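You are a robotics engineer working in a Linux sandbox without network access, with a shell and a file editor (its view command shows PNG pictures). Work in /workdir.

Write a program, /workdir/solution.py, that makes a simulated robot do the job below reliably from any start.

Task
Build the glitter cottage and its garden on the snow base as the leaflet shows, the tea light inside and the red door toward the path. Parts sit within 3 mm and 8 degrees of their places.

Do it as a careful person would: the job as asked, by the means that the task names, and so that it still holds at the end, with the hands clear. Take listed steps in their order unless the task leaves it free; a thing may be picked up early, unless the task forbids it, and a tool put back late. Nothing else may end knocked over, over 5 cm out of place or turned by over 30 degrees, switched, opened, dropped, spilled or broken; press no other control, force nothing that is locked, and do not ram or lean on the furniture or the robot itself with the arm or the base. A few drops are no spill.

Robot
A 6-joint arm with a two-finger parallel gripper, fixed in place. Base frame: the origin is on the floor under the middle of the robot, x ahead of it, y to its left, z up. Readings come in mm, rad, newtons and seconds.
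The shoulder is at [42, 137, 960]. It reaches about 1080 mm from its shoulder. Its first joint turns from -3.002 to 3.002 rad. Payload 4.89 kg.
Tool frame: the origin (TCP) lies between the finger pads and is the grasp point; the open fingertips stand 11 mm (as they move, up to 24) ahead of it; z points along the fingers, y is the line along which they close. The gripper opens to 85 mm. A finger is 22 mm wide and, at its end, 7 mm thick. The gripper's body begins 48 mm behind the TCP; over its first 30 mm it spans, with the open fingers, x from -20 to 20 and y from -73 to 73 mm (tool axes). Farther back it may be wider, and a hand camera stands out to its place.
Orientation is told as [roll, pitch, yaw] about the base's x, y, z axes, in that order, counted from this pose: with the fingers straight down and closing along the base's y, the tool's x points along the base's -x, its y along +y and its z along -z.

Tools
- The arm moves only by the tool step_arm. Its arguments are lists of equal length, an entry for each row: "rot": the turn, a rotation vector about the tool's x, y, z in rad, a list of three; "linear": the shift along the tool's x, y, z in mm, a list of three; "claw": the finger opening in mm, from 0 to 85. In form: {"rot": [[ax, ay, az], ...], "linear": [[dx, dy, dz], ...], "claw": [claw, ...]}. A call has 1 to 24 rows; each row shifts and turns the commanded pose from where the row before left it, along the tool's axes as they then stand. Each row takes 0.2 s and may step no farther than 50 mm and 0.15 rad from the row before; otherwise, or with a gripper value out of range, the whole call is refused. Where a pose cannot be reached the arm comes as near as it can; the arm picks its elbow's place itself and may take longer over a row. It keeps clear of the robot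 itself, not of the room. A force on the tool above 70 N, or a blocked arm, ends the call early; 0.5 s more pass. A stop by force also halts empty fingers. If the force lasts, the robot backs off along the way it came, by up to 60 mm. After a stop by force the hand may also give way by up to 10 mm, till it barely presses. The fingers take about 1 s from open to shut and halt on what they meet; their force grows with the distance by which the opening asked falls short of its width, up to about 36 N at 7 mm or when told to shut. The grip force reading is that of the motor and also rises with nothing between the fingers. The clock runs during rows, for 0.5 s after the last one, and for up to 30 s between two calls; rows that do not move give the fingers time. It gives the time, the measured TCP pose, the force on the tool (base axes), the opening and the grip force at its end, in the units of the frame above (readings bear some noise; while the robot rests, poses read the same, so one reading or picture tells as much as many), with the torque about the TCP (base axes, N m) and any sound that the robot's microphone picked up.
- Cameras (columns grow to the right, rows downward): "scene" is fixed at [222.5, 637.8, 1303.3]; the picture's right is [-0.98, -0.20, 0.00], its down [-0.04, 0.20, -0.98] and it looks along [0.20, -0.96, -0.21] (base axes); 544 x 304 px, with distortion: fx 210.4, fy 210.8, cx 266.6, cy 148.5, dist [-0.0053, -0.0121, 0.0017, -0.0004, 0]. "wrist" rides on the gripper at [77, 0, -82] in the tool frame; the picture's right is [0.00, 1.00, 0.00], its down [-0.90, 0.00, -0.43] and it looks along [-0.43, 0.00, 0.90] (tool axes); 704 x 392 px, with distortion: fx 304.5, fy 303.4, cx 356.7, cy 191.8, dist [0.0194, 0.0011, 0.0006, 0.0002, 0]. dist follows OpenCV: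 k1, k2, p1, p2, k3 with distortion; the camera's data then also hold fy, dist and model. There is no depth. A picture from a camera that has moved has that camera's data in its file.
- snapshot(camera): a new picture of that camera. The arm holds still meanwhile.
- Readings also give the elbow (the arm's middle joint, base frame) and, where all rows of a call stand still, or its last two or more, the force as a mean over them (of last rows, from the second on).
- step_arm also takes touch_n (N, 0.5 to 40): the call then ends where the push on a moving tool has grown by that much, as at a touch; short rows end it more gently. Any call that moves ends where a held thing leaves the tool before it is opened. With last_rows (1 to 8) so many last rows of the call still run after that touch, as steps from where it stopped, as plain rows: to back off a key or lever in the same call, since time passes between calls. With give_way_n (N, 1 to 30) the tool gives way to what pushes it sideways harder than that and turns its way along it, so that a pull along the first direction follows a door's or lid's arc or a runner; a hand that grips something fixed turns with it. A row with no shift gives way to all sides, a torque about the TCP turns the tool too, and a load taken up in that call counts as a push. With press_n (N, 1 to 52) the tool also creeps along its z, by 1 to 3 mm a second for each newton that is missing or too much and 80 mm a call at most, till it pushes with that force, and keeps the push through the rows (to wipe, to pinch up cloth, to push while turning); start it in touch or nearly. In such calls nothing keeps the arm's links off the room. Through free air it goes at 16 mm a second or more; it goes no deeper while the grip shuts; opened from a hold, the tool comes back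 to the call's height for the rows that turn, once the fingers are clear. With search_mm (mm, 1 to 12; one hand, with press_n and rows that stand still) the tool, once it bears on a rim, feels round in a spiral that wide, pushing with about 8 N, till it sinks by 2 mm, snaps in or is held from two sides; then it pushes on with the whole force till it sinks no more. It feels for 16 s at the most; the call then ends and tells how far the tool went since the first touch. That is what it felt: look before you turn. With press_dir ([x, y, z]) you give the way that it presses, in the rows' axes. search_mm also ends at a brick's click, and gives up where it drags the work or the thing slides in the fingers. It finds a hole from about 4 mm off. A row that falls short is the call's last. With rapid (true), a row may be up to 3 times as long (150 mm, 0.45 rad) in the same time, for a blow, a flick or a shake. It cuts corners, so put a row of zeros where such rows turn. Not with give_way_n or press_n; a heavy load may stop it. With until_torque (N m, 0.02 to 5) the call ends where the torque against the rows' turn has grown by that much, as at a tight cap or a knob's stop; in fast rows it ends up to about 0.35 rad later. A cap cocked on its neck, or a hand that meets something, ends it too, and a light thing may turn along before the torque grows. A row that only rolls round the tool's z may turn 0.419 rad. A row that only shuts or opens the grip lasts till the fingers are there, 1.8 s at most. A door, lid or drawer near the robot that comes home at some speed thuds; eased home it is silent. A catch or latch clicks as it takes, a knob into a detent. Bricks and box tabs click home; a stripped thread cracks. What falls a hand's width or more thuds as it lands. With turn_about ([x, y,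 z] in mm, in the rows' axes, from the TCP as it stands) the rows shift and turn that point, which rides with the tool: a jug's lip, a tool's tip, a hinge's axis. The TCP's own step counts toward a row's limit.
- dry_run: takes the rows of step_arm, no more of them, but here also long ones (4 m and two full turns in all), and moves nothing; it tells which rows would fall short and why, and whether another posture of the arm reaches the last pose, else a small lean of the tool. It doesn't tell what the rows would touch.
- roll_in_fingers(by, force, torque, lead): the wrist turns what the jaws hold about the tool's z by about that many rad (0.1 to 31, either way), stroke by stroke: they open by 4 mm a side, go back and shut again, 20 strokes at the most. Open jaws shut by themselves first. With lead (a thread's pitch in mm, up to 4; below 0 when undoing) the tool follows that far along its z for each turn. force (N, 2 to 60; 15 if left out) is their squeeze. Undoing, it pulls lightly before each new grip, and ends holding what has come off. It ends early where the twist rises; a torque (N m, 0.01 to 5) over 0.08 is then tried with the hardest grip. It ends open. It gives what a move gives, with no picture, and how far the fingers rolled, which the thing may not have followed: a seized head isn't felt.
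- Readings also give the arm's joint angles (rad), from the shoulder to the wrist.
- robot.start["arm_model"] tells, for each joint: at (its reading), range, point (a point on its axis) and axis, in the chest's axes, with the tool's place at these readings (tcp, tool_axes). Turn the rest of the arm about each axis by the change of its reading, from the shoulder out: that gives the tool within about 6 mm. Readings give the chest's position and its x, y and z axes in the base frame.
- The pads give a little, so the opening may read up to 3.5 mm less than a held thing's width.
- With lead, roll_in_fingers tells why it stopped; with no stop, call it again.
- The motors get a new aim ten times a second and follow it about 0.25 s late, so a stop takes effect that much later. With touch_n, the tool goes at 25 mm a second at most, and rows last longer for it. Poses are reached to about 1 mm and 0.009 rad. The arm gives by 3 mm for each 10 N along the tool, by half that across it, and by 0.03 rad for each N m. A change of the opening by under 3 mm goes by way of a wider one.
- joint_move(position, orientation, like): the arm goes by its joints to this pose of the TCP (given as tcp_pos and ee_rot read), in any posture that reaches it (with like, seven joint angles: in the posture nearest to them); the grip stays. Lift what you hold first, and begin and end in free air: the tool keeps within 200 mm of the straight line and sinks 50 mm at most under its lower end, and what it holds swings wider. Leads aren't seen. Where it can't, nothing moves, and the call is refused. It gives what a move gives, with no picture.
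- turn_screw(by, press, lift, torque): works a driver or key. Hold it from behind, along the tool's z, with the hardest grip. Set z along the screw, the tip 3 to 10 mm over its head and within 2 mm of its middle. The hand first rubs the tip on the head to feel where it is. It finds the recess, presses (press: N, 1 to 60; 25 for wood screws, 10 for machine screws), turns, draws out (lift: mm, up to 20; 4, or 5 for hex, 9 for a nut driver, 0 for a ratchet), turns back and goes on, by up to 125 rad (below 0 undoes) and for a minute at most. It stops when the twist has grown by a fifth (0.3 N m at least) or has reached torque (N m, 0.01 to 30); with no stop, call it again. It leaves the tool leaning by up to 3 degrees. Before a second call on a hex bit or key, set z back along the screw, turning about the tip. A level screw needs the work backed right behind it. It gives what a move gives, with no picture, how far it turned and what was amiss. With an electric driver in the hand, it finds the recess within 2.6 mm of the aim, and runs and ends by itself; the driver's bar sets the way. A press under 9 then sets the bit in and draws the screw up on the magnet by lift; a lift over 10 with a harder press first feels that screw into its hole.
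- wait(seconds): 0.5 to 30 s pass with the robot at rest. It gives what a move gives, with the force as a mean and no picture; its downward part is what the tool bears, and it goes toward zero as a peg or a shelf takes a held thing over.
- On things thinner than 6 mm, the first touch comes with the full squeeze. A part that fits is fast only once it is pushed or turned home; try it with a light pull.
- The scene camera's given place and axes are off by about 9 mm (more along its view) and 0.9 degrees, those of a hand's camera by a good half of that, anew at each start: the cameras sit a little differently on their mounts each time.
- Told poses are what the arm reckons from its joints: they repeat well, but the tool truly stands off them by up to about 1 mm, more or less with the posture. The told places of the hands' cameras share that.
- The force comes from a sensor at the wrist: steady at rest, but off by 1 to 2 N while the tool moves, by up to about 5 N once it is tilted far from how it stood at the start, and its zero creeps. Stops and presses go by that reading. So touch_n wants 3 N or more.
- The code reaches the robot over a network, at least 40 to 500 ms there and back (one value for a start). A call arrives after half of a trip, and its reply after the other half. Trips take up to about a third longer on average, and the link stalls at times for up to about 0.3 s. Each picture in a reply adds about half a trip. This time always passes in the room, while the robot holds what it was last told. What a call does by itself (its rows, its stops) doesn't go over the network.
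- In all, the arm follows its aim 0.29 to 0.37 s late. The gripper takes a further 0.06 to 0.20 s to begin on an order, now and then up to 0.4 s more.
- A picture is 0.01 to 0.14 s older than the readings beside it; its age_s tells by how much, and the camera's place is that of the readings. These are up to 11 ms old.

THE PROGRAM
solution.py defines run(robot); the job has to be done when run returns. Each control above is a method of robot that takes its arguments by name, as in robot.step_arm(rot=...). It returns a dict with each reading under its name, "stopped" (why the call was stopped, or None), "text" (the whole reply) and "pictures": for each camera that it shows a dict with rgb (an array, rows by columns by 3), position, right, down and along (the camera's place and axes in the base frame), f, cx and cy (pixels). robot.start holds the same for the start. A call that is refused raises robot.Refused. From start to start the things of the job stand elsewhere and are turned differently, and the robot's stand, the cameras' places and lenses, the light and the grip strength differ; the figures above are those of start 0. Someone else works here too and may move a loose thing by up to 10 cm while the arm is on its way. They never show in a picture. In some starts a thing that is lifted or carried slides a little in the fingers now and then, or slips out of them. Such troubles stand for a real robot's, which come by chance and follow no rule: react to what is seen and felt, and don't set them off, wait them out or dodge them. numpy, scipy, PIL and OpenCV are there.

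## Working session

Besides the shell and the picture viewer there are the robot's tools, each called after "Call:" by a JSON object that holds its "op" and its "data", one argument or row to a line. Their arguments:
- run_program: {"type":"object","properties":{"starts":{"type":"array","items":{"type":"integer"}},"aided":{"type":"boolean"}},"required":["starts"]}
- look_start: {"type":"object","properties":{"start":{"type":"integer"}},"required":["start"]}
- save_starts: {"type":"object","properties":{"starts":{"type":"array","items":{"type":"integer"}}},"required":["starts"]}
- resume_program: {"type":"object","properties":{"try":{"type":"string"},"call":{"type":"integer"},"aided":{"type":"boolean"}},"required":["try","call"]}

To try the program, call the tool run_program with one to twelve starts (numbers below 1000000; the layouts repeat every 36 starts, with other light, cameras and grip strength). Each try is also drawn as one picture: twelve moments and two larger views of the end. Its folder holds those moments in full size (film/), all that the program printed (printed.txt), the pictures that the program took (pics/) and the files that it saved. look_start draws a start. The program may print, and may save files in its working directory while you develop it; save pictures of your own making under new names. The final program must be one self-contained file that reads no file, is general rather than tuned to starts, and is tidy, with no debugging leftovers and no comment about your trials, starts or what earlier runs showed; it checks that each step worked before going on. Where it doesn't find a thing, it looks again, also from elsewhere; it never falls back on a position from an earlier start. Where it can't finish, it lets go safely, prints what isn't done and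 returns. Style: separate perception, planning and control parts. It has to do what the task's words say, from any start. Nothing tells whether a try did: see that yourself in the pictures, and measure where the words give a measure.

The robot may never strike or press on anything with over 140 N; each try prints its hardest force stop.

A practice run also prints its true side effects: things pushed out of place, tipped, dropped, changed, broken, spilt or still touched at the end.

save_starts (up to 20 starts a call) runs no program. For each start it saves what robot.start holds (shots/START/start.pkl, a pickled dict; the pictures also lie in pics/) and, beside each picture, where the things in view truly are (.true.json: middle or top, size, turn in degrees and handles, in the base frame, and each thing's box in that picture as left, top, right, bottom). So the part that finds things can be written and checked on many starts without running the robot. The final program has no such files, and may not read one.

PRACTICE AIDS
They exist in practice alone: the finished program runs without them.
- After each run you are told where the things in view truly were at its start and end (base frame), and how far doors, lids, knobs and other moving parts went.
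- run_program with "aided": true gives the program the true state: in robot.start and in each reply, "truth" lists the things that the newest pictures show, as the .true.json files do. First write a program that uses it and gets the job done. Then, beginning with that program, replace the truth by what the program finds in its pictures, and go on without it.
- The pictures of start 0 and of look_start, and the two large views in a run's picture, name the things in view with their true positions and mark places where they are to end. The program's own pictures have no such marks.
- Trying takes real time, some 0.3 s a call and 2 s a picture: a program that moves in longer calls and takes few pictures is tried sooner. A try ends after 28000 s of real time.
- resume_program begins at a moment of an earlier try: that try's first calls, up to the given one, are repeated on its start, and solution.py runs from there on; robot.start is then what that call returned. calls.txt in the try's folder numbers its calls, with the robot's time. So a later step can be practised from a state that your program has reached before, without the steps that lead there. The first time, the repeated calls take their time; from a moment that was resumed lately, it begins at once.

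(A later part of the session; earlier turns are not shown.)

Call:
{"op": "run_program", "data": {
  "starts": [141,142,143,144,145,146,147,148]
}}

```text
start 141: the program ran to its end; ended at 1020 s after 508 calls; force stops 0; side effects: none; picture: runs/032_start141/film.png
truly, at the start (base frame, mm): snow base middle [802.0, 83.0, 757.0], turned -97.0 degrees; door gable middle [827.0, 290.0, 805.0], turned -93.0 degrees; window gable middle [875.0, 287.0, 805.0], turned -93.0 degrees; side wall middle [743.0, 295.0, 784.0], turned -93.0 degrees; picket fence middle [654.0, 300.0, 773.0], turned -93.0 degrees; side wall middle [787.0, 292.0, 784.0], turned -93.0 degrees; picket fence middle [698.0, 298.0, 773.0], turned -93.0 degrees; snowy roof middle [901.0, -257.0, 785.0], turned 157.0 degrees; battery tea light middle [816.0, -98.0, 767.0], turned -133.0 degrees; green brush tree middle [671.0, 202.0, 783.0], turned -52.0 degrees; green brush tree middle [659.0, -200.0, 783.0], turned 145.0 degrees; cream brush tree middle [754.0, -322.0, 783.0], turned 84.0 degrees; toy snowman middle [673.0, 74.0, 777.0], turned 133.0 degrees; toy lantern post middle [806.0, -271.0, 782.0], turned -121.0 degrees
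truly, at the end (base frame, mm): snow base middle [802.0, 85.0, 757.0], turned -97.0 degrees; door gable middle [798.0, 85.0, 804.0], turned -97.0 degrees; window gable middle [859.0, 78.0, 804.0], turned -97.0 degrees; side wall middle [833.0, 116.0, 793.0], turned -6.0 degrees; picket fence middle [741.0, 150.0, 772.0], turned -97.0 degrees; side wall middle [825.0, 47.0, 793.0], turned -7.0 degrees; picket fence middle [727.0, 36.0, 772.0], turned -97.0 degrees; snowy roof middle [829.0, 81.0, 847.0], turned -97.0 degrees; green brush tree middle [841.0, -6.0, 790.0], turned -29.0 degrees; green brush tree middle [862.0, 163.0, 790.0], turned 68.0 degrees; cream brush tree middle [789.0, 162.0, 790.0], turned 167.0 degrees; toy snowman middle [773.0, 7.0, 784.0], turned -96.0 degrees; toy lantern post middle [765.0, 119.0, 789.0], turned -38.0 degrees; cottage leaflet middle [1015.0, 71.0, 883.0], turned -90.0 degrees; slotted drying rack middle [765.0, 294.0, 758.0], turned -93.0 degrees
cpu 72

start 142: the program ran to its end; ended at 901 s after 435 calls; force stops 0; side effects: none; picture: runs/032_start142/film.png
truly, at the start (base frame, mm): snow base middle [880.0, -75.0, 757.0], turned -95.0 degrees; door gable middle [922.0, 163.0, 805.0], turned -85.0 degrees; window gable middle [969.0, 167.0, 805.0], turned -85.0 degrees; side wall middle [837.0, 156.0, 784.0], turned -85.0 degrees; picket fence middle [749.0, 149.0, 773.0], turned -85.0 degrees; side wall middle [881.0, 160.0, 784.0], turned -85.0 degrees; picket fence middle [793.0, 152.0, 773.0], turned -85.0 degrees; snowy roof middle [989.0, -372.0, 785.0], turned -95.0 degrees; battery tea light middle [723.0, -280.0, 767.0], turned -69.0 degrees; green brush tree middle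 [803.0, -412.0, 783.0], turned 23.0 degrees; green brush tree middle [905.0, -236.0, 783.0], turned -138.0 degrees; cream brush tree middle [842.0, -316.0, 783.0], turned -140.0 degrees; toy snowman middle [745.0, -57.0, 777.0], turned 173.0 degrees; toy lantern post middle [891.0, -362.0, 782.0], turned -115.0 degrees
truly, at the end (base frame, mm): snow base middle [880.0, -74.0, 757.0], turned -94.0 degrees; door gable middle [877.0, -74.0, 804.0], turned -95.0 degrees; window gable middle [939.0, -79.0, 804.0], turned 85.0 degrees; side wall middle [911.0, -41.0, 793.0], turned -4.0 degrees; picket fence middle [817.0, -11.0, 772.0], turned 86.0 degrees; side wall middle [905.0, -111.0, 793.0], turned -4.0 degrees; picket fence middle [808.0, -127.0, 772.0], turned 85.0 degrees; snowy roof middle [908.0, -76.0, 847.0], turned -94.0 degrees; green brush tree middle [923.0, -163.0, 790.0], turned 160.0 degrees; green brush tree middle [937.0, 7.0, 790.0], turned 147.0 degrees; cream brush tree middle [863.0, 3.0, 790.0], turned 175.0 degrees; toy snowman middle [854.0, -153.0, 784.0], turned -90.0 degrees; toy lantern post middle [842.0, -41.0, 789.0], turned -69.0 degrees; slotted drying rack middle [862.0, 158.0, 758.0], turned -86.0 degrees; cottage leaflet middle [1109.0, -60.0, 883.0], turned -90.0 degrees
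cpu 68

start 143: the program ran to its end; ended at 1033 s after 472 calls; force stops 0; side effects: none; picture: runs/032_start143/film.png
truly, at the start (base frame, mm): snow base middle [900.0, -10.0, 757.0], turned -90.0 degrees; door gable middle [937.0, 262.0, 805.0], turned -92.0 degrees; window gable middle [984.0, 260.0, 805.0], turned -92.0 degrees; side wall middle [852.0, 264.0, 784.0], turned -92.0 degrees; picket fence middle [763.0, 268.0, 773.0], turned -92.0 degrees; side wall middle [896.0, 263.0, 784.0], turned -92.0 degrees; picket fence middle [807.0, 266.0, 773.0], turned -92.0 degrees; snowy roof middle [873.0, -345.0, 785.0], turned 169.0 degrees; battery tea light middle [751.0, -307.0, 767.0], turned 65.0 degrees; green brush tree middle [906.0, -233.0, 783.0], turned -88.0 degrees; green brush tree middle [960.0, -183.0, 783.0], turned 168.0 degrees; cream brush tree middle [738.0, -12.0, 783.0], turned 113.0 degrees; toy snowman middle [819.0, -180.0, 777.0], turned -137.0 degrees; toy lantern post middle [745.0, -130.0, 782.0], turned -95.0 degrees; slotted drying rack middle [873.0, 264.0, 758.0], turned -92.0 degrees
truly, at the end (base frame, mm): snow base middle [901.0, -10.0, 757.0], turned -90.0 degrees; door gable middle [898.0, -10.0, 804.0], turned -90.0 degrees; side wall middle [929.0, 25.0, 793.0], turned 0.0 degrees; picket fence middle [832.0, 48.0, 772.0], turned 90.0 degrees; side wall middle [929.0, -45.0, 793.0], turned 0.0 degrees; picket fence middle [833.0, -68.0, 772.0], turned -90.0 degrees; snowy roof middle [928.0, -10.0, 847.0], turned -90.0 degrees; green brush tree middle [951.0, 76.0, 790.0], turned -177.0 degrees; green brush tree middle [951.0, -94.0, 790.0], turned -92.0 degrees; cream brush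 tree middle [879.0, 66.0, 790.0], turned 53.0 degrees; toy snowman middle [881.0, -90.0, 784.0], turned -91.0 degrees; toy lantern post middle [860.0, 21.0, 789.0], turned -84.0 degrees; cottage leaflet middle [1109.0, -10.0, 883.0], turned -90.0 degrees
cpu 51

start 144: the program ran to its end; ended at 827 s after 468 calls; force stops 0; side effects: none; picture: runs/032_start144/film.png
truly, at the start (base frame, mm): snow base middle [851.0, 66.0, 757.0], turned -89.0 degrees; door gable middle [863.0, 272.0, 805.0], turned -83.0 degrees; window gable middle [910.0, 278.0, 805.0], turned -83.0 degrees; side wall middle [778.0, 262.0, 784.0], turned -83.0 degrees; picket fence middle [690.0, 252.0, 773.0], turned -83.0 degrees; side wall middle [822.0, 267.0, 784.0], turned -83.0 degrees; picket fence middle [734.0, 257.0, 773.0], turned -83.0 degrees; snowy roof middle [933.0, -265.0, 785.0], turned 56.0 degrees; battery tea light middle [805.0, -287.0, 767.0], turned 24.0 degrees; green brush tree middle [711.0, 150.0, 783.0], turned 36.0 degrees; green brush tree middle [707.0, -159.0, 783.0], turned -12.0 degrees; cream brush tree middle [798.0, -232.0, 783.0], turned 101.0 degrees; toy snowman middle [802.0, -144.0, 777.0], turned -104.0 degrees; toy lantern post middle [715.0, -87.0, 782.0], turned -122.0 degrees; slotted drying rack middle [800.0, 265.0, 758.0], turned -83.0 degrees
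truly, at the end (base frame, mm): snow base middle [852.0, 66.0, 757.0], turned -89.0 degrees; door gable middle [848.0, 66.0, 804.0], turned -89.0 degrees; side wall middle [879.0, 102.0, 793.0], turned 1.0 degrees; picket fence middle [785.0, 6.0, 772.0], turned 92.0 degrees; side wall middle [880.0, 31.0, 793.0], turned 2.0 degrees; picket fence middle [782.0, 122.0, 772.0], turned 91.0 degrees; snowy roof middle [880.0, 67.0, 847.0], turned 92.0 degrees; green brush tree middle [900.0, 152.0, 790.0], turned -62.0 degrees; green brush tree middle [904.0, -18.0, 790.0], turned -180.0 degrees; cream brush tree middle [828.0, 140.0, 790.0], turned 143.0 degrees; toy snowman middle [833.0, -15.0, 784.0], turned -91.0 degrees; toy lantern post middle [811.0, 95.0, 789.0], turned -110.0 degrees; cottage leaflet middle [1059.0, 40.0, 883.0], turned -90.0 degrees; slotted drying rack middle [799.0, 265.0, 758.0], turned -83.0 degrees
cpu 55

start 145: the program ran to its end; ended at 854 s after 449 calls; force stops 0; side effects: none; picture: runs/032_start145/film.png
truly, at the start (base frame, mm): snow base middle [580.0, -663.0, 757.0], turned -135.0 degrees; door gable middle [798.0, -502.0, 805.0], turned -128.0 degrees; window gable middle [836.0, -532.0, 805.0], turned -128.0 degrees; side wall middle [731.0, -451.0, 784.0], turned -128.0 degrees; picket fence middle [661.0, -396.0, 773.0], turned -128.0 degrees; side wall middle [766.0, -477.0, 784.0], turned -128.0 degrees; picket fence middle [696.0, -423.0, 773.0], turned -128.0 degrees; snowy roof middle [387.0, -902.0, 785.0], turned -121.0 degrees; battery tea light middle [489.0, -858.0, 767.0], turned 63.0 degrees; green brush tree middle [250.0, -804.0, 783.0], turned 58.0 degrees; green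 brush tree middle [432.0, -621.0, 783.0], turned -153.0 degrees; cream brush tree middle [390.0, -664.0, 783.0], turned 19.0 degrees; toy snowman middle [666.0, -527.0, 777.0], turned 145.0 degrees; toy lantern post middle [324.0, -755.0, 782.0], turned -121.0 degrees
truly, at the end (base frame, mm): snow base middle [581.0, -663.0, 757.0], turned -134.0 degrees; door gable middle [578.0, -661.0, 804.0], turned -135.0 degrees; side wall middle [626.0, -658.0, 793.0], turned -44.0 degrees; picket fence middle [492.0, -657.0, 772.0], turned 46.0 degrees; side wall middle [576.0, -708.0, 793.0], turned -44.0 degrees; picket fence middle [573.0, -574.0, 772.0], turned 46.0 degrees; snowy roof middle [601.0, -683.0, 847.0], turned -134.0 degrees; green brush tree middle [556.0, -759.0, 790.0], turned -155.0 degrees; green brush tree middle [676.0, -637.0, 790.0], turned -177.0 degrees; cream brush tree middle [618.0, -594.0, 790.0], turned -35.0 degrees; toy snowman middle [511.0, -707.0, 784.0], turned -133.0 degrees; toy lantern post middle [573.0, -614.0, 789.0], turned -94.0 degrees; cottage leaflet middle [742.0, -826.0, 883.0], turned -135.0 degrees
cpu 52

start 146: the program ran to its end; ended at 791 s after 410 calls; force stops 0; side effects: none; picture: runs/032_start146/film.png
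truly, at the start (base frame, mm): snow base middle [779.0, 133.0, 757.0], turned -177.0 degrees; door gable middle [877.0, 339.0, 805.0], turned -93.0 degrees; window gable middle [924.0, 337.0, 805.0], turned -93.0 degrees; side wall middle [792.0, 344.0, 784.0], turned -93.0 degrees; picket fence middle [703.0, 349.0, 773.0], turned -93.0 degrees; side wall middle [836.0, 342.0, 784.0], turned -93.0 degrees; picket fence middle [747.0, 347.0, 773.0], turned -93.0 degrees; snowy roof middle [884.0, -187.0, 785.0], turned -16.0 degrees; battery tea light middle [820.0, -60.0, 767.0], turned -53.0 degrees; green brush tree middle [899.0, -82.0, 783.0], turned -2.0 degrees; green brush tree middle [764.0, -228.0, 783.0], turned -77.0 degrees; cream brush tree middle [741.0, -147.0, 783.0], turned -32.0 degrees; toy snowman middle [904.0, -20.0, 777.0], turned -16.0 degrees; toy lantern post middle [742.0, -78.0, 782.0], turned -67.0 degrees
truly, at the end (base frame, mm): snow base middle [780.0, 133.0, 757.0], turned -177.0 degrees; door gable middle [780.0, 136.0, 804.0], turned -177.0 degrees; side wall middle [816.0, 107.0, 793.0], turned -87.0 degrees; picket fence middle [834.0, 204.0, 772.0], turned 3.0 degrees; side wall middle [747.0, 103.0, 793.0], turned -87.0 degrees; picket fence middle [718.0, 198.0, 772.0], turned 3.0 degrees; snowy roof middle [782.0, 105.0, 847.0], turned 3.0 degrees; green brush tree middle [868.0, 88.0, 790.0], turned -58.0 degrees; green brush tree middle [698.0, 79.0, 790.0], turned 17.0 degrees; cream brush tree middle [854.0, 160.0, 790.0], turned -89.0 degrees; toy snowman middle [700.0, 148.0, 784.0], turned -179.0 degrees; toy lantern post middle [808.0, 175.0, 789.0], turned -145.0 degrees; cottage leaflet middle [1063.0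, 103.0, 883.0], turned -90.0 degrees; slotted drying rack middle [813.0, 343.0, 758.0], turned -93.0 degrees
cpu 51

start 147: the program ran to its end; ended at 938 s after 429 calls; force stops 0; side effects: none; picture: runs/032_start147/film.png
truly, at the start (base frame, mm): snow base middle [714.0, -151.0, 757.0], turned -88.0 degrees; door gable middle [728.0, 80.0, 805.0], turned -96.0 degrees; window gable middle [776.0, 76.0, 805.0], turned -96.0 degrees; side wall middle [644.0, 89.0, 784.0], turned -96.0 degrees; picket fence middle [555.0, 98.0, 773.0], turned -96.0 degrees; side wall middle [687.0, 84.0, 784.0], turned -96.0 degrees; picket fence middle [599.0, 93.0, 773.0], turned -96.0 degrees; snowy roof middle [666.0, -350.0, 785.0], turned -76.0 degrees; battery tea light middle [565.0, -302.0, 767.0], turned -44.0 degrees; green brush tree middle [794.0, -449.0, 783.0], turned -148.0 degrees; green brush tree middle [763.0, -298.0, 783.0], turned -90.0 degrees; toy snowman middle [554.0, -106.0, 777.0], turned -173.0 degrees; toy lantern post middle [539.0, -420.0, 782.0], turned -93.0 degrees
truly, at the end (base frame, mm): snow base middle [713.0, -151.0, 757.0], turned -89.0 degrees; door gable middle [710.0, -151.0, 804.0], turned -89.0 degrees; side wall middle [741.0, -115.0, 793.0], turned 2.0 degrees; picket fence middle [647.0, -210.0, 772.0], turned -88.0 degrees; side wall middle [742.0, -185.0, 793.0], turned 2.0 degrees; picket fence middle [644.0, -95.0, 772.0], turned 91.0 degrees; snowy roof middle [742.0, -150.0, 847.0], turned 91.0 degrees; green brush tree middle [766.0, -234.0, 790.0], turned 14.0 degrees; green brush tree middle [761.0, -64.0, 790.0], turned -179.0 degrees; cream brush tree middle [689.0, -76.0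, 790.0], turned -52.0 degrees; toy snowman middle [696.0, -232.0, 784.0], turned -87.0 degrees; toy lantern post middle [672.0, -122.0, 789.0], turned -51.0 degrees; cottage leaflet middle [909.0, -160.0, 883.0], turned -90.0 degrees; slotted drying rack middle [666.0, 87.0, 758.0], turned -96.0 degrees
cpu 50

start 148: the program ran to its end; ended at 1000 s after 500 calls; force stops 0; side effects: none; picture: runs/032_start148/film.png
truly, at the start (base frame, mm): snow base middle [859.0, -27.0, 757.0], turned 4.0 degrees; door gable middle [927.0, 251.0, 805.0], turned -79.0 degrees; window gable middle [975.0, 260.0, 805.0], turned -79.0 degrees; side wall middle [844.0, 236.0, 784.0], turned -79.0 degrees; picket fence middle [757.0, 220.0, 773.0], turned -79.0 degrees; side wall middle [887.0, 244.0, 784.0], turned -79.0 degrees; picket fence middle [800.0, 228.0, 773.0], turned -79.0 degrees; snowy roof middle [915.0, -252.0, 785.0], turned 77.0 degrees; battery tea light middle [1036.0, -299.0, 767.0], turned 25.0 degrees; green brush tree middle [751.0, -348.0, 783.0], turned -50.0 degrees; green brush tree middle [866.0, -377.0, 783.0], turned -21.0 degrees; cream brush tree middle [810.0, -270.0, 783.0], turned 146.0 degrees; toy snowman middle [822.0, -179.0, 777.0], turned -147.0 degrees; toy lantern post middle [741.0, -158.0, 782.0], turned -73.0 degrees
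truly, at the end (base frame, mm): snow base middle [862.0, -27.0, 757.0], turned 4.0 degrees; window gable middle [858.0, 31.0, 804.0], turned -176.0 degrees; side wall middle [825.0, -1.0, 793.0], turned 94.0 degrees; picket fence middle [808.0, -99.0, 772.0], turned 4.0 degrees; picket fence middle [924.0, -91.0, 772.0], turned 4.0 degrees; snowy roof middle [860.0, 1.0, 847.0], turned 4.0 degrees; green brush tree middle [774.0, 17.0, 790.0], turned 34.0 degrees; green brush tree middle [943.0, 29.0, 790.0], turned 176.0 degrees; cream brush tree middle [788.0, -54.0, 790.0], turned -60.0 degrees; toy snowman middle [943.0, -41.0, 784.0], turned 5.0 degrees; toy lantern post middle [835.0, -69.0, 789.0], turned 31.0 degrees; cottage leaflet middle [1109.0, -10.0, 883.0], turned -90.0 degrees; slotted drying rack middle [867.0, 238.0, 758.0], turned -80.0 degrees
cpu 59
```

```bash
cd /workdir; for s in 141 142 143 144 145 146 147 148; do echo "== $s"; grep -E "TROUBLE|SLID|BUG" runs/032_start$s/notes.txt | cut -c1-140; echo "jams $(grep -c JAM runs/032_start$s/notes.txt)"; tail -3 runs/032_start$s/printed.txt | cut -c1-200; done; ls runs/032_start141; grep FAIL dev/h1.log | cut -c1-200; grep -c . dev/h1.log
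```

```text
== 141
[283] TROUBLE the cream tree slipped out of the fingers 
jams 0
cpu 72
== 142
jams 1
cpu 68
== 143
jams 1
cpu 51
== 144
jams 0
cpu 55
== 145
jams 0
cpu 52
== 146
[136]   SLID [-0.09  0.02  4.97  0.74  0.58 -0.07]
[338]   SLID [  4.47  -0.07  -0.71 -56.47  38.31   0.49]
jams 0
cpu 51
== 147
jams 0
cpu 50
== 148
[265]   SLID [  0.37   0.    -0.43   0.14 -43.57   3.24]
[483]   SLID [ 0.01  0.07  2.92 -1.02  2.91  2.15]
jams 1
cpu 59
calls.txt
film
film.png
log.pkl
notes.txt
pics
printed.txt
solution.py
states.pkl
120
```

View /workdir/runs/032_start148/film.png

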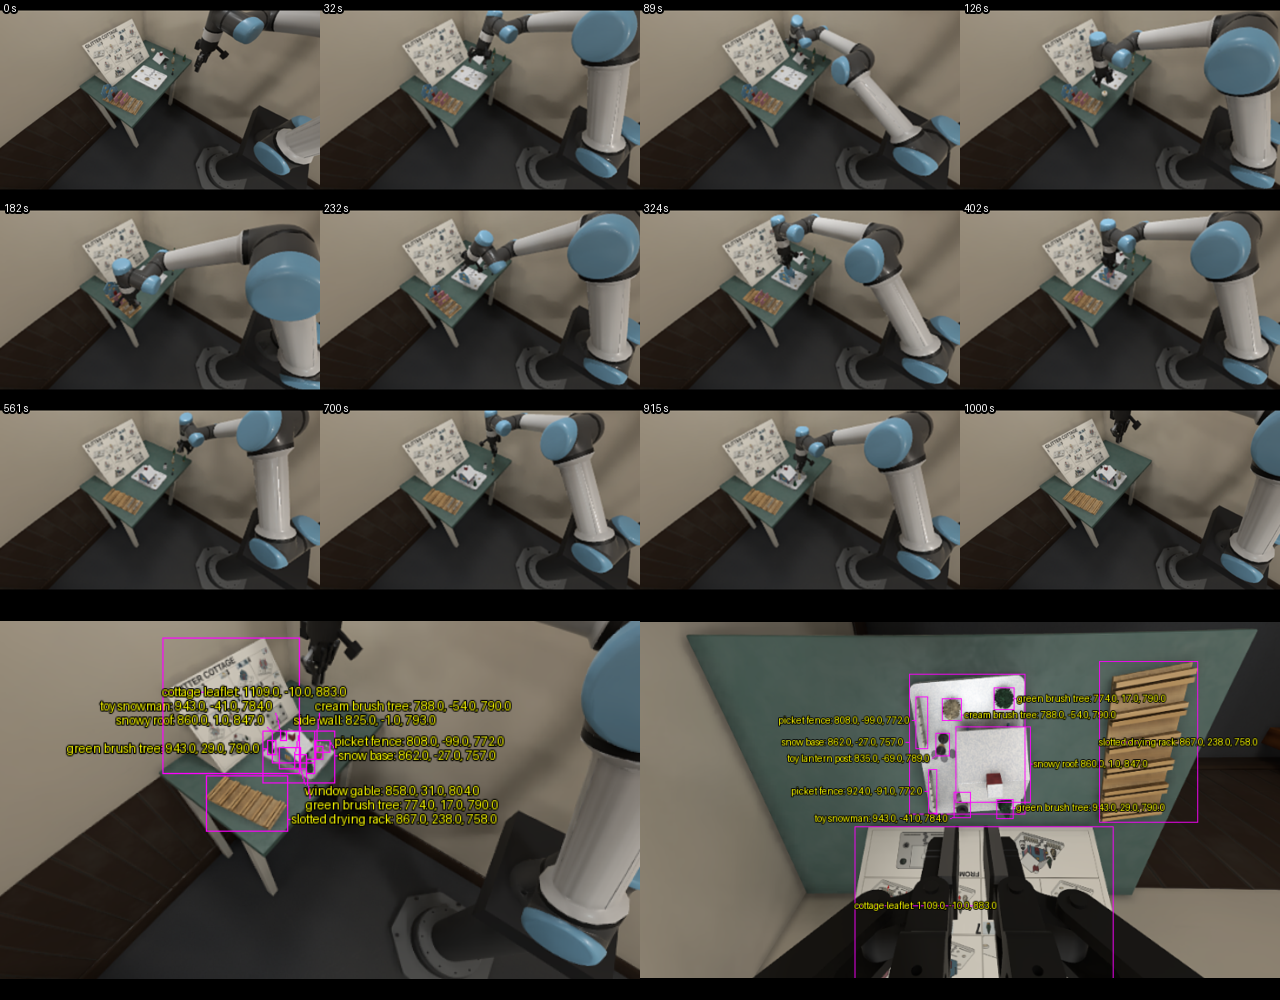

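```bash
cd /workdir; ls runs/032_start148/film | head -30; cat src/20_view* src/25_fit* src/30_table*
```

```text
00_0s.png
01_32s.png
02_89s.png
03_126s.png
04_182s.png
05_232s.png
06_324s.png
07_402s.png
08_561s.png
09_700s.png
10_915s.png
11_1000s.png


# =============================================================================
# Perception: pictures
# =============================================================================

# Each colour: log(green / red), log(green / blue), the spread of these, and the range of
# log brightness against the table's.
COLOURS = {
    "table": (0.45, 0.16, 0.07, -1.7, 0.8),
    "white": (0.0, 0.0, 0.06, 0.8, 3.2),
    "snow": (0.0, 0.03, 0.08, -0.8, 2.0),
    "shade": (0.1, 0.08, 0.1, -4.0, 0.6),
    "stone": (0.02, -0.04, 0.06, -0.6, 1.3),
    "socket": (-0.15, 0.3, 0.15, -2.5, 1.0),
    "ivory": (-0.11, 0.22, 0.07, -0.9, 2.5),
    "paper": (-0.07, 0.17, 0.09, 0.5, 2.6),
    "straw": (-0.17, 0.42, 0.07, -0.7, 1.3),
    "wood": (-0.44, 0.76, 0.1, -2.0, 1.0),
    "amber": (-0.6, 1.55, 0.2, -1.3, 1.5),
    "carrot": (-0.85, 0.6, 0.2, -1.6, 0.8),
    "pane": (-0.47, 0.95, 0.35, -1.3, 2.1),
    "fir": (0.85, 0.55, 0.1, -2.6, -0.5),
    "blue": (0.62, -0.26, 0.09, -2.0, 1.8),
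    "pink": (-0.81, -0.14, 0.11, -2.0, 1.6),
    "red": (-1.45, 0.0, 0.22, -4.0, -0.2),
    "black": (0.05, 0.03, 0.13, -6.0, -1.0),
}
USUAL_GREY = (-0.15, 0.17)


def likeness(tones, colour):
    """How well tones (as View.tones gives them) go with a colour, from 0 to 1."""
    u, v, spread, darkest, brightest = np.moveaxis(np.float32(COLOURS[colour] if isinstance(colour, str) else colour), -1, 0)
    brightness = tones[..., 2]
    spread = spread + 0.08 * np.hypot(u, v) + 0.05 * np.maximum(-1 - brightness, 0)
    off = ((tones[..., 0] - u) ** 2 + (tones[..., 1] - v) ** 2) / spread ** 2
    off += (np.maximum(np.maximum(darkest - brightness, brightness - brightest), 0) / 0.2) ** 2
    return 1 / (1 + (off / 4) ** 2)


def told_camera(picture):
    return frame(picture["position"], np.array([picture["right"], picture["down"], picture["along"]]).T)


class View:
    """A picture and where it was taken from. All wrist views share one mount, which calibration refines."""

    def __init__(self, picture, hand=None, mount=None, opening=None, before=None):
        self.hand = told_camera(picture) if hand is None else hand
        self.mount = np.eye(4) if mount is None else mount
        self.opening, self.load = opening, []
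        self.light = (picture["rgb"].astype(np.float32) / 255) ** 2.2
        self.size = np.array(self.light.shape[1::-1])
        self.focal = np.array([picture["f"], picture.get("fy", picture["f"])])
        self.middle = np.array([picture["cx"], picture["cy"]])
        self.distortion = np.array(picture.get("dist", np.zeros(5)), float)
        soft = cv2.GaussianBlur(self.light, (0, 0), 1.2)
        red, green, blue = np.moveaxis(np.log(soft + 0.002), -1, 0)
        hue = np.stack([green - red, green - blue], -1)
        self.grey = before.grey if before else USUAL_GREY if opening is None else np.median(hue[self.fingers(0)], axis=0)
        hue -= self.grey
        self.green = (hue[..., 0] > 0.34) & (hue.sum(-1) > 0.31) & (abs(hue[..., 1]) < 0.3)
        self.gain = before.gain if before else np.full(3, 10, np.float32)
        if self.green.mean() > 0.03:
            table = np.exp([-COLOURS["table"][0], 0, -COLOURS["table"][1]])
            self.gain = np.float32(table / np.median(soft[self.green], axis=0))
        self.tones = self.tone(cv2.GaussianBlur(self.light, (0, 0), 0.7))

    def tone(self, light):
        """Hue (two values) and brightness, on a log scale that the table's colour fixes."""
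        red, green, blue = np.moveaxis(np.log(np.maximum(light, 0) * self.gain + 0.015), -1, 0)
        return np.stack([green - red, green - blue, green], -1)

    @property
    def pose(self):
        return self.hand @ self.mount

    @property
    def eye(self):
        return self.pose[:3, 3]

    def lens(self, local):
        """Pixels of points given in the camera's frame."""
        k1, k2, p1, p2, k3 = self.distortion
        x, y = np.moveaxis(np.clip(local[..., :2] / np.maximum(local[..., 2:], 1e-3), -1.6, 1.6), -1, 0)
        r2 = x * x + y * y
        swell = 1 + r2 * (k1 + r2 * (k2 + r2 * k3))
        return self.middle + self.focal * np.stack([x * swell + 2 * p1 * x * y + p2 * (r2 + 2 * x * x),
                                                    y * swell + 2 * p2 * x * y + p1 * (r2 + 2 * y * y)], -1)

    def project(self, points):
        return self.lens(apply(inverse(self.pose), points))

    def rays(self, pixels):
        """Unit directions through pixels, in the base frame."""
        local = np.c_[(pixels - self.middle) / self.focal, np.ones(len(pixels))]
        for _ in range(3):
            local[:, :2] += (pixels - self.lens(local)) / self.focal
        return unit(local) @ self.pose[:3, :3].T

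    def within(self, pixels, margin=1):
        return ((pixels >= margin) & (pixels <= self.size - 1 - margin)).all(-1)

    @staticmethod
    def read(image, pixels, smooth=cv2.INTER_LINEAR):
        """Values of an image at a two-dimensional array of pixels."""
        return cv2.remap(image, pixels.astype(np.float32), None, smooth, borderMode=cv2.BORDER_REPLICATE)

    def fingers(self, margin=3):
        """Mask of what the fingers hide, and the load: corners of convex pieces, in the tool frame."""
        mask = np.zeros(self.light.shape[:2], np.uint8)
        if self.opening is not None:
            for outline in [piece.corners for piece in fingers_shape(round(self.opening)).pieces] + self.load:
                corners = apply(inverse(self.mount), outline)
                pixels = self.middle + self.focal * corners[:, :2] / np.maximum(corners[:, 2:], 8)
                cv2.fillConvexPoly(mask, cv2.convexHull(pixels.round().astype(np.int32)), 1)
        return cv2.dilate(mask, np.ones((2 * margin + 1,) * 2)) > 0


# =============================================================================
# Perception: fitting shapes to pictures
# =============================================================================

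@dataclass(eq=False)
class Thing:
    """A solid and where it was last seen."""
    name: str
    solid: Solid
    pose: np.ndarray = None

    @property
    def centre(self):
        return apply(self.pose, self.solid.centre)

    @property
    def corners(self):
        return apply(self.pose, self.solid.corners)

    def at(self, pose):
        return Thing(self.name, self.solid, pose)

    def gap(self, others, most=100.0):
        """How near it comes to any of the others."""
        pairs = [pair for other in others for pair in ((self, other), (other, self))
                 if norm(other.centre - self.centre) < other.solid.radius + self.solid.radius + most]
        return min([most] + [a.solid.distance(apply(inverse(a.pose) @ b.pose, b.solid.probes)).min() for a, b in pairs])


def cast(things, eye, rays):
    """For each ray: how far it goes, the number of the thing it meets (-1 for none), and the colour there."""
    depth, which, colour = np.full(len(rays), np.inf), np.full(len(rays), -1), np.full(len(rays), "table", "U8")
    for index, thing in enumerate(things):
        reach, piece = thing.solid.cast(apply(inverse(thing.pose), eye), rays @ thing.pose[:3, :3])
        nearer = reach < depth
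        depth[nearer], which[nearer], colour[nearer] = reach[nearer], index, thing.solid.colours[piece[nearer]]
    return depth, which, colour


def in_sight(view, points):
    """Pixels of points, and whether each is in the picture and clear of the fingers."""
    pixels = view.project(points)
    clear = view.within(pixels, 4)
    columns, rows = pixels[clear].round().astype(int).T
    clear[clear] = ~view.fingers()[rows, columns]
    return pixels, clear


@dataclass
class Edges:
    """Points on a thing's edges, and where a picture shows each across its edge."""
    view: View
    points: np.ndarray
    pixels: np.ndarray
    normals: np.ndarray
    weights: np.ndarray
    found: np.ndarray

    def misfit(self, pose, camera=None):
        local = apply(inverse(self.view.pose if camera is None else camera) @ pose, self.points)
        return ((self.view.lens(local) - self.pixels) * self.normals).sum(1)


def expected_edges(view, thing, others):
    """The visible outlines and creases of a thing: samples, pixel normals, weights, and colours on both sides."""
    points, along, faces, pieces, lengths, bare = thing.solid.rims
    planes = thing.solid.planes
    eye = apply(inverse(thing.pose), view.eye)
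    facing = (planes[faces][..., :3] * unit(eye - points)[:, None]).sum(-1)
    normals = planes[faces][..., :3]
    crease = bare & (facing.min(1) > 0.15) & ((normals[:, 0] * normals[:, 1]).sum(1) < 0.85)
    world = apply(thing.pose, points)
    pixels, clear = in_sight(view, world)
    keep = clear & (crease | (facing[:, 0] * facing[:, 1] < 0))
    points, along, pieces, lengths, normals, crease, world, pixels = (
        column[keep] for column in (points, along, pieces, lengths, normals, crease, world, pixels))

    tangent = view.project(apply(thing.pose, points + 0.1 * along)) - pixels
    across = unit(tangent)[:, ::-1] * [1, -1]
    rise = normals @ thing.pose[2, :3]
    lower = np.where(rise[:, 0] < rise[:, 1], 1, -1)[:, None] * (normals[:, 0] - normals[:, 1])
    middles = np.array([piece.corners.mean(0) for piece in thing.solid.pieces])[pieces]
    outward = np.where(crease[:, None], lower, unit(points - middles))
    across *= np.sign(((view.project(apply(thing.pose, points + 0.1 * outward)) - pixels) * across).sum(1))[:, None]

    rays = np.vstack([unit(world - view.eye), view.rays(pixels - 0.7 * across), view.rays(pixels + 1.2 * across)])
    depth, which, colour = (column.reshape(3, -1) for column in cast([thing] + others, view.eye, rays))
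    distance = norm(world - view.eye)
    seam = (which[2] == 0) & (colour[2] == colour[1]) & (abs(depth[2] - distance) < 4)
    keep = ((depth[0] > distance - 0.25) & (which[1] == 0) & (colour[1] == thing.solid.colours[pieces])
            & (depth[2] > distance - 4) & (crease | ~seam))
    weights = np.minimum(lengths * norm(tangent) * 10 / 4, 1) * np.where(crease, 0.5, 1)
    return (column[keep] for column in (points, pixels, across, weights, colour[1], colour[2], crease))


# By how much a shadow may darken both sides of an edge, and how much such an edge counts.
LIGHTINGS = ((0.0, 1.0), (1.0, 0.5))


def trace(view, thing, others, reach):
    """Looks for each expected edge within reach (mm) of its place."""
    points, pixels, across, weights, inside, outside, crease = expected_edges(view, thing, others)
    if not len(points):
        return Edges(view, points, pixels, across, weights, np.zeros(0, bool))
    reach = max(1.5, reach * view.focal[0] / norm(thing.centre - view.eye))
    offsets = np.arange(-np.ceil(reach) - 3, np.ceil(reach) + 3.1, 0.5)
    light = view.read(view.light, pixels[:, None] + offsets[:, None] * across[:, None], cv2.INTER_CUBIC)
    sideways = across[:, None, ::-1] * [1, -1]
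    for side in (-0.8, 0.8):
        light += view.read(view.light, pixels[:, None] + offsets[:, None] * across[:, None] + side * sideways,
                           cv2.INTER_CUBIC)
    light /= 3
    smooth = ndimage.uniform_filter1d(light, 3, axis=1)
    before, after, offsets = smooth[:, :-8], smooth[:, 8:], offsets[4:-4]

    # The step between the two sides, weighed by the noise in each channel, is steepest on the edge.
    step = unit((after - before) / (after + before + 0.01))
    slope = light[:, 2:] - light[:, :-2]
    left, steep, right = ((slope[:, 3 + k:slope.shape[1] - 3 + k] * step).sum(-1) for k in (-1, 0, 1))
    peak = (steep >= left) & (steep > right) & (steep > 0) & (abs(offsets) <= reach)
    before, after = view.tone(before), view.tone(after)
    contrast = norm((after - before) * [2, 2, 1])
    inner, outer = (np.array([COLOURS[name] for name in names])[:, None] for names in (inside, outside))
    fitting = np.max([share * (0.1 + likeness(before + shadow * UP, inner)) * (0.3 + likeness(after + shadow * UP, outer))
                      for shadow, share in LIGHTINGS], axis=0)
    fitting *= np.where(crease[:, None] & (after[..., 2] > before[..., 2]), 0.3, 1)
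    merit = peak * (contrast > 0.15) * contrast / (contrast + 0.5) * fitting / (1 + 0.5 * (offsets / reach) ** 2)
    best = np.arange(len(points)), merit.argmax(1)
    fraction = 0.5 * (left - right)[best] / np.minimum((left - 2 * steep + right)[best], -1e-9)
    shift = offsets[best[1]] + 0.5 * np.clip(fraction, -0.5, 0.5)
    return Edges(view, points, pixels + shift[:, None] * across, across, weights, merit[best] > 0.06)


def adjust(misfit, weights, spread, scale, start):
    """Parameters with these spreads about zero that make the misfits (pixels) small, outliers aside."""
    values = start.copy()
    for _ in range(6):
        errors = misfit(values)
        slopes = np.stack([(misfit(values + step) - errors) / 1e-4 for step in 1e-4 * np.eye(len(values))], 1)
        trust = weights / (1 + (errors / scale) ** 2) ** 2 / (0.6 * scale) ** 2
        stiffness = slopes.T @ (slopes * trust[:, None]) + np.diag(1 / spread ** 2)
        values -= np.linalg.solve(stiffness, slopes.T @ (trust * errors) + values / spread ** 2)
    return values


@dataclass
class Fit:
    """A fitted pose, the share of the expected edges that the pictures show there, and the amount of those expected."""
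    pose: np.ndarray
    support: float
    amount: float

    @property
    def proof(self):
        """The amount of edges found, beyond what chance gives."""
        return (self.support - 0.4) * self.amount


def fit(thing, views, others, spread, reach=6.0, pivot=None):
    """Moves a thing, by about spread along and around the pivot's axes, till its edges lie on the pictures'."""
    pivot = thing.pose if pivot is None else pivot
    others = [other for other in others if other is not thing]
    spread, values = np.array(spread, float), np.zeros(6)

    def moved(six):
        return pivot @ nudge(six) @ inverse(pivot) @ thing.pose

    for span in [span for span in (reach, reach * 0.7, reach * 0.45, reach * 0.25) if span > 1] + [1.0, 0.7]:
        traces = [trace(view, thing.at(moved(values)), others, span) for view in views]
        weights = np.concatenate([edges.weights * edges.found for edges in traces])

        def misfit(six):
            return np.concatenate([edges.misfit(moved(six)) for edges in traces])

        values = adjust(misfit, weights, spread, 0.7 * span + 0.1, values)
    amount = sum(edges.weights.sum() for edges in traces)
    return Fit(moved(values), weights @ (abs(misfit(values)) < 1) / max(amount, 1), amount)


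def slide_of_plate(view, plate, pivot):
    """How a plate that is seen edge-on has slid in its own plane, about a pivot (both in its frame).

    The bearings of its ends and corners are compared with the colours and steps along its rim;
    a slide straight down, as its weight would cause, needs the least proof.
    Gives the shift and turn, and how much better they go with the picture than no slide does.
    """
    solid, eye = plate.solid, apply(inverse(plate.pose), view.eye) * [1, 0, 1]
    ahead = unit(pivot - eye)
    aside = np.cross([0, 1, 0], ahead)
    bearings = np.arange(-1.3, 1.3, 0.5 / view.focal[0])
    rays = np.outer(np.cos(bearings), ahead) + np.outer(np.sin(bearings), aside)
    depth = solid.cast(eye, rays)[0]
    depth = np.interp(bearings, bearings[np.isfinite(depth)], depth[np.isfinite(depth)])
    pixels = view.project(apply(plate.pose, eye + rays * depth[:, None]))
    tones = view.read(view.tones, pixels[None])[0]
    lit = np.clip((tones[:, 2] + 2.2) / 0.8, 0, 1) * view.within(pixels, 3)
    extent = np.cumsum((likeness(tones, solid.colours[0]) - 0.35) * lit) / 2
    step = norm(ndimage.gaussian_filter1d(tones * [2, 2, 1], 2, axis=0, order=1))
    grain = np.average(np.minimum(step, 0.02), weights=lit + 1e-6)
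    step = 6 * lit * np.maximum(step / (step + 2 * grain) - 0.35, -0.1)

    slides = np.stack(np.meshgrid(np.arange(-6, 6.1, 0.5), 0, np.arange(-28, 2.1, 0.5), 0, np.linspace(-0.3, 0.3, 31), 0), -1)
    slides = slides.reshape(-1, 6)
    corners = (solid.outline - pivot) @ turn(slides[:, 3:]).transpose(0, 2, 1) + slides[:, None, :3] + pivot - eye
    corners = np.arctan2(corners @ aside, corners @ ahead)
    visible = solid.cast(eye, unit(solid.outline - eye))[0] > norm(solid.outline - eye) - 0.5
    score = (np.interp(corners.max(1), bearings, extent) - np.interp(corners.min(1), bearings, extent)
             + np.interp(corners[:, visible], bearings, step).sum(1) - abs(slides) @ [1, 0, 0.2, 0, 40, 0])
    still = norm(slides * [1, 0, 1, 0, 40, 0]) < 1.1
    score -= 3 * (~still & (abs(slides) @ [1, 0, 0, 0, 40, 0] > 0.1))
    return slides[score.argmax()], score.max() - score[still].max()


def calibrate(base, views, poses):
    """Refines the camera's mount, which the views share, till the poses in which they show the base agree."""
    mount, start = views[0].mount.copy(), base.pose
    spread, values = np.array([6, 6, 6, 0.012, 0.012, 0.012, 20, 20, 20, 0.002, 0.002, 0.1]), np.zeros(12)
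    traces = [trace(view, base.at(pose), [], 1.0) for view, pose in zip(views, poses)]
    weights = np.concatenate([edges.weights * edges.found * (abs(edges.misfit(pose)) < 0.7)
                              for edges, pose in zip(traces, poses)])

    def misfit(twelve):
        return np.concatenate([edges.misfit(start @ nudge(twelve[6:]), edges.view.hand @ mount @ nudge(twelve[:6]))
                               for edges in traces])

    for scale in (40, 10, 2, 0.8):
        values = adjust(misfit, weights, spread, scale, values)
    views[0].mount[:] = mount @ nudge(values[:6])
    base.pose = start @ nudge(values[6:])
    return weights @ (abs(misfit(values)) < 1) / max(sum(edges.weights.sum() for edges in traces), 1)


# =============================================================================
# Perception: the table
# =============================================================================

USUAL_TABLE_HEIGHT = 750.0


def green_ground(views, height):
    """Points (x, y) of the largest patch at this height that some picture shows in the table's hue."""
    step = 4.0
    grid = np.stack(np.meshgrid(np.arange(-300, 1500, step), np.arange(-1300, 1300, step), [height]), -1)[:, :, 0]
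    patch = np.zeros(grid.shape[:2], bool)
    for view in views:
        pixels = view.project(grid)
        patch |= (view.read(view.green.astype(np.uint8), pixels, cv2.INTER_NEAREST) > 0) & view.within(pixels)
    patch = ndimage.binary_opening(patch, np.ones((7, 7)))
    groups, count = ndimage.label(ndimage.binary_dilation(patch, iterations=12))
    if not count:
        return np.zeros((0, 2))
    return grid[patch & (groups == 1 + np.bincount(groups[patch])[1:].argmax())][:, :2]


@dataclass
class Table:
    """The table top: x of its frame points away from the robot, y to the left."""
    pose: np.ndarray
    half: np.ndarray
    walled_side: float = -1.0
    wall_gaps: np.ndarray = field(default_factory=lambda: np.full(2, -4.0))

    @classmethod
    def around(cls, points, height):
        centre, sides, degrees = cv2.minAreaRect(points.astype(np.float32))
        away = np.arctan2(centre[1], centre[0])
        yaw = away + wrap(np.radians(degrees) - away, np.pi / 2)
        swapped = abs(wrap(yaw - np.radians(degrees), np.pi)) > 1
        return cls(upright(*centre, height, yaw), np.array(sides[::-1] if swapped else sides) / 2 + 2)

    @property
    def height(self):
        return self.pose[2, 3]

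    @property
    def yaw(self):
        return yaw_of(self.pose)

    @property
    def to_walls(self):
        return [self.pose[:3, 0], self.walled_side * self.pose[:3, 1]]

    def point(self, depth, side, rise=0.0):
        """A point by its shares (-1 to 1) of the table's half depth and half width."""
        return apply(self.pose, [depth * self.half[0], side * self.half[1], rise])

    def margin(self, points):
        """How far points lie inside the table's edges."""
        return (self.half - abs(apply(inverse(self.pose), points)[..., :2])).min(-1)

    def overhang(self, points):
        """How far points lie beyond the table's back and beyond its end at the wall."""
        return apply(inverse(self.pose), points)[..., :2] * [1, self.walled_side] - self.half

    def wall_room(self, points):
        return (self.wall_gaps - self.overhang(points)).min(-1)

    def learn_walls(self, rack, things):
        """The rack stands at the open end, and the walls are no nearer than the things show."""
        self.walled_side = -np.sign(apply(inverse(self.pose), rack.centre)[1])
        farthest = self.overhang(np.vstack([thing.corners for thing in things])).max(0)
        self.wall_gaps = np.clip(farthest + 2, self.wall_gaps, 8)
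```

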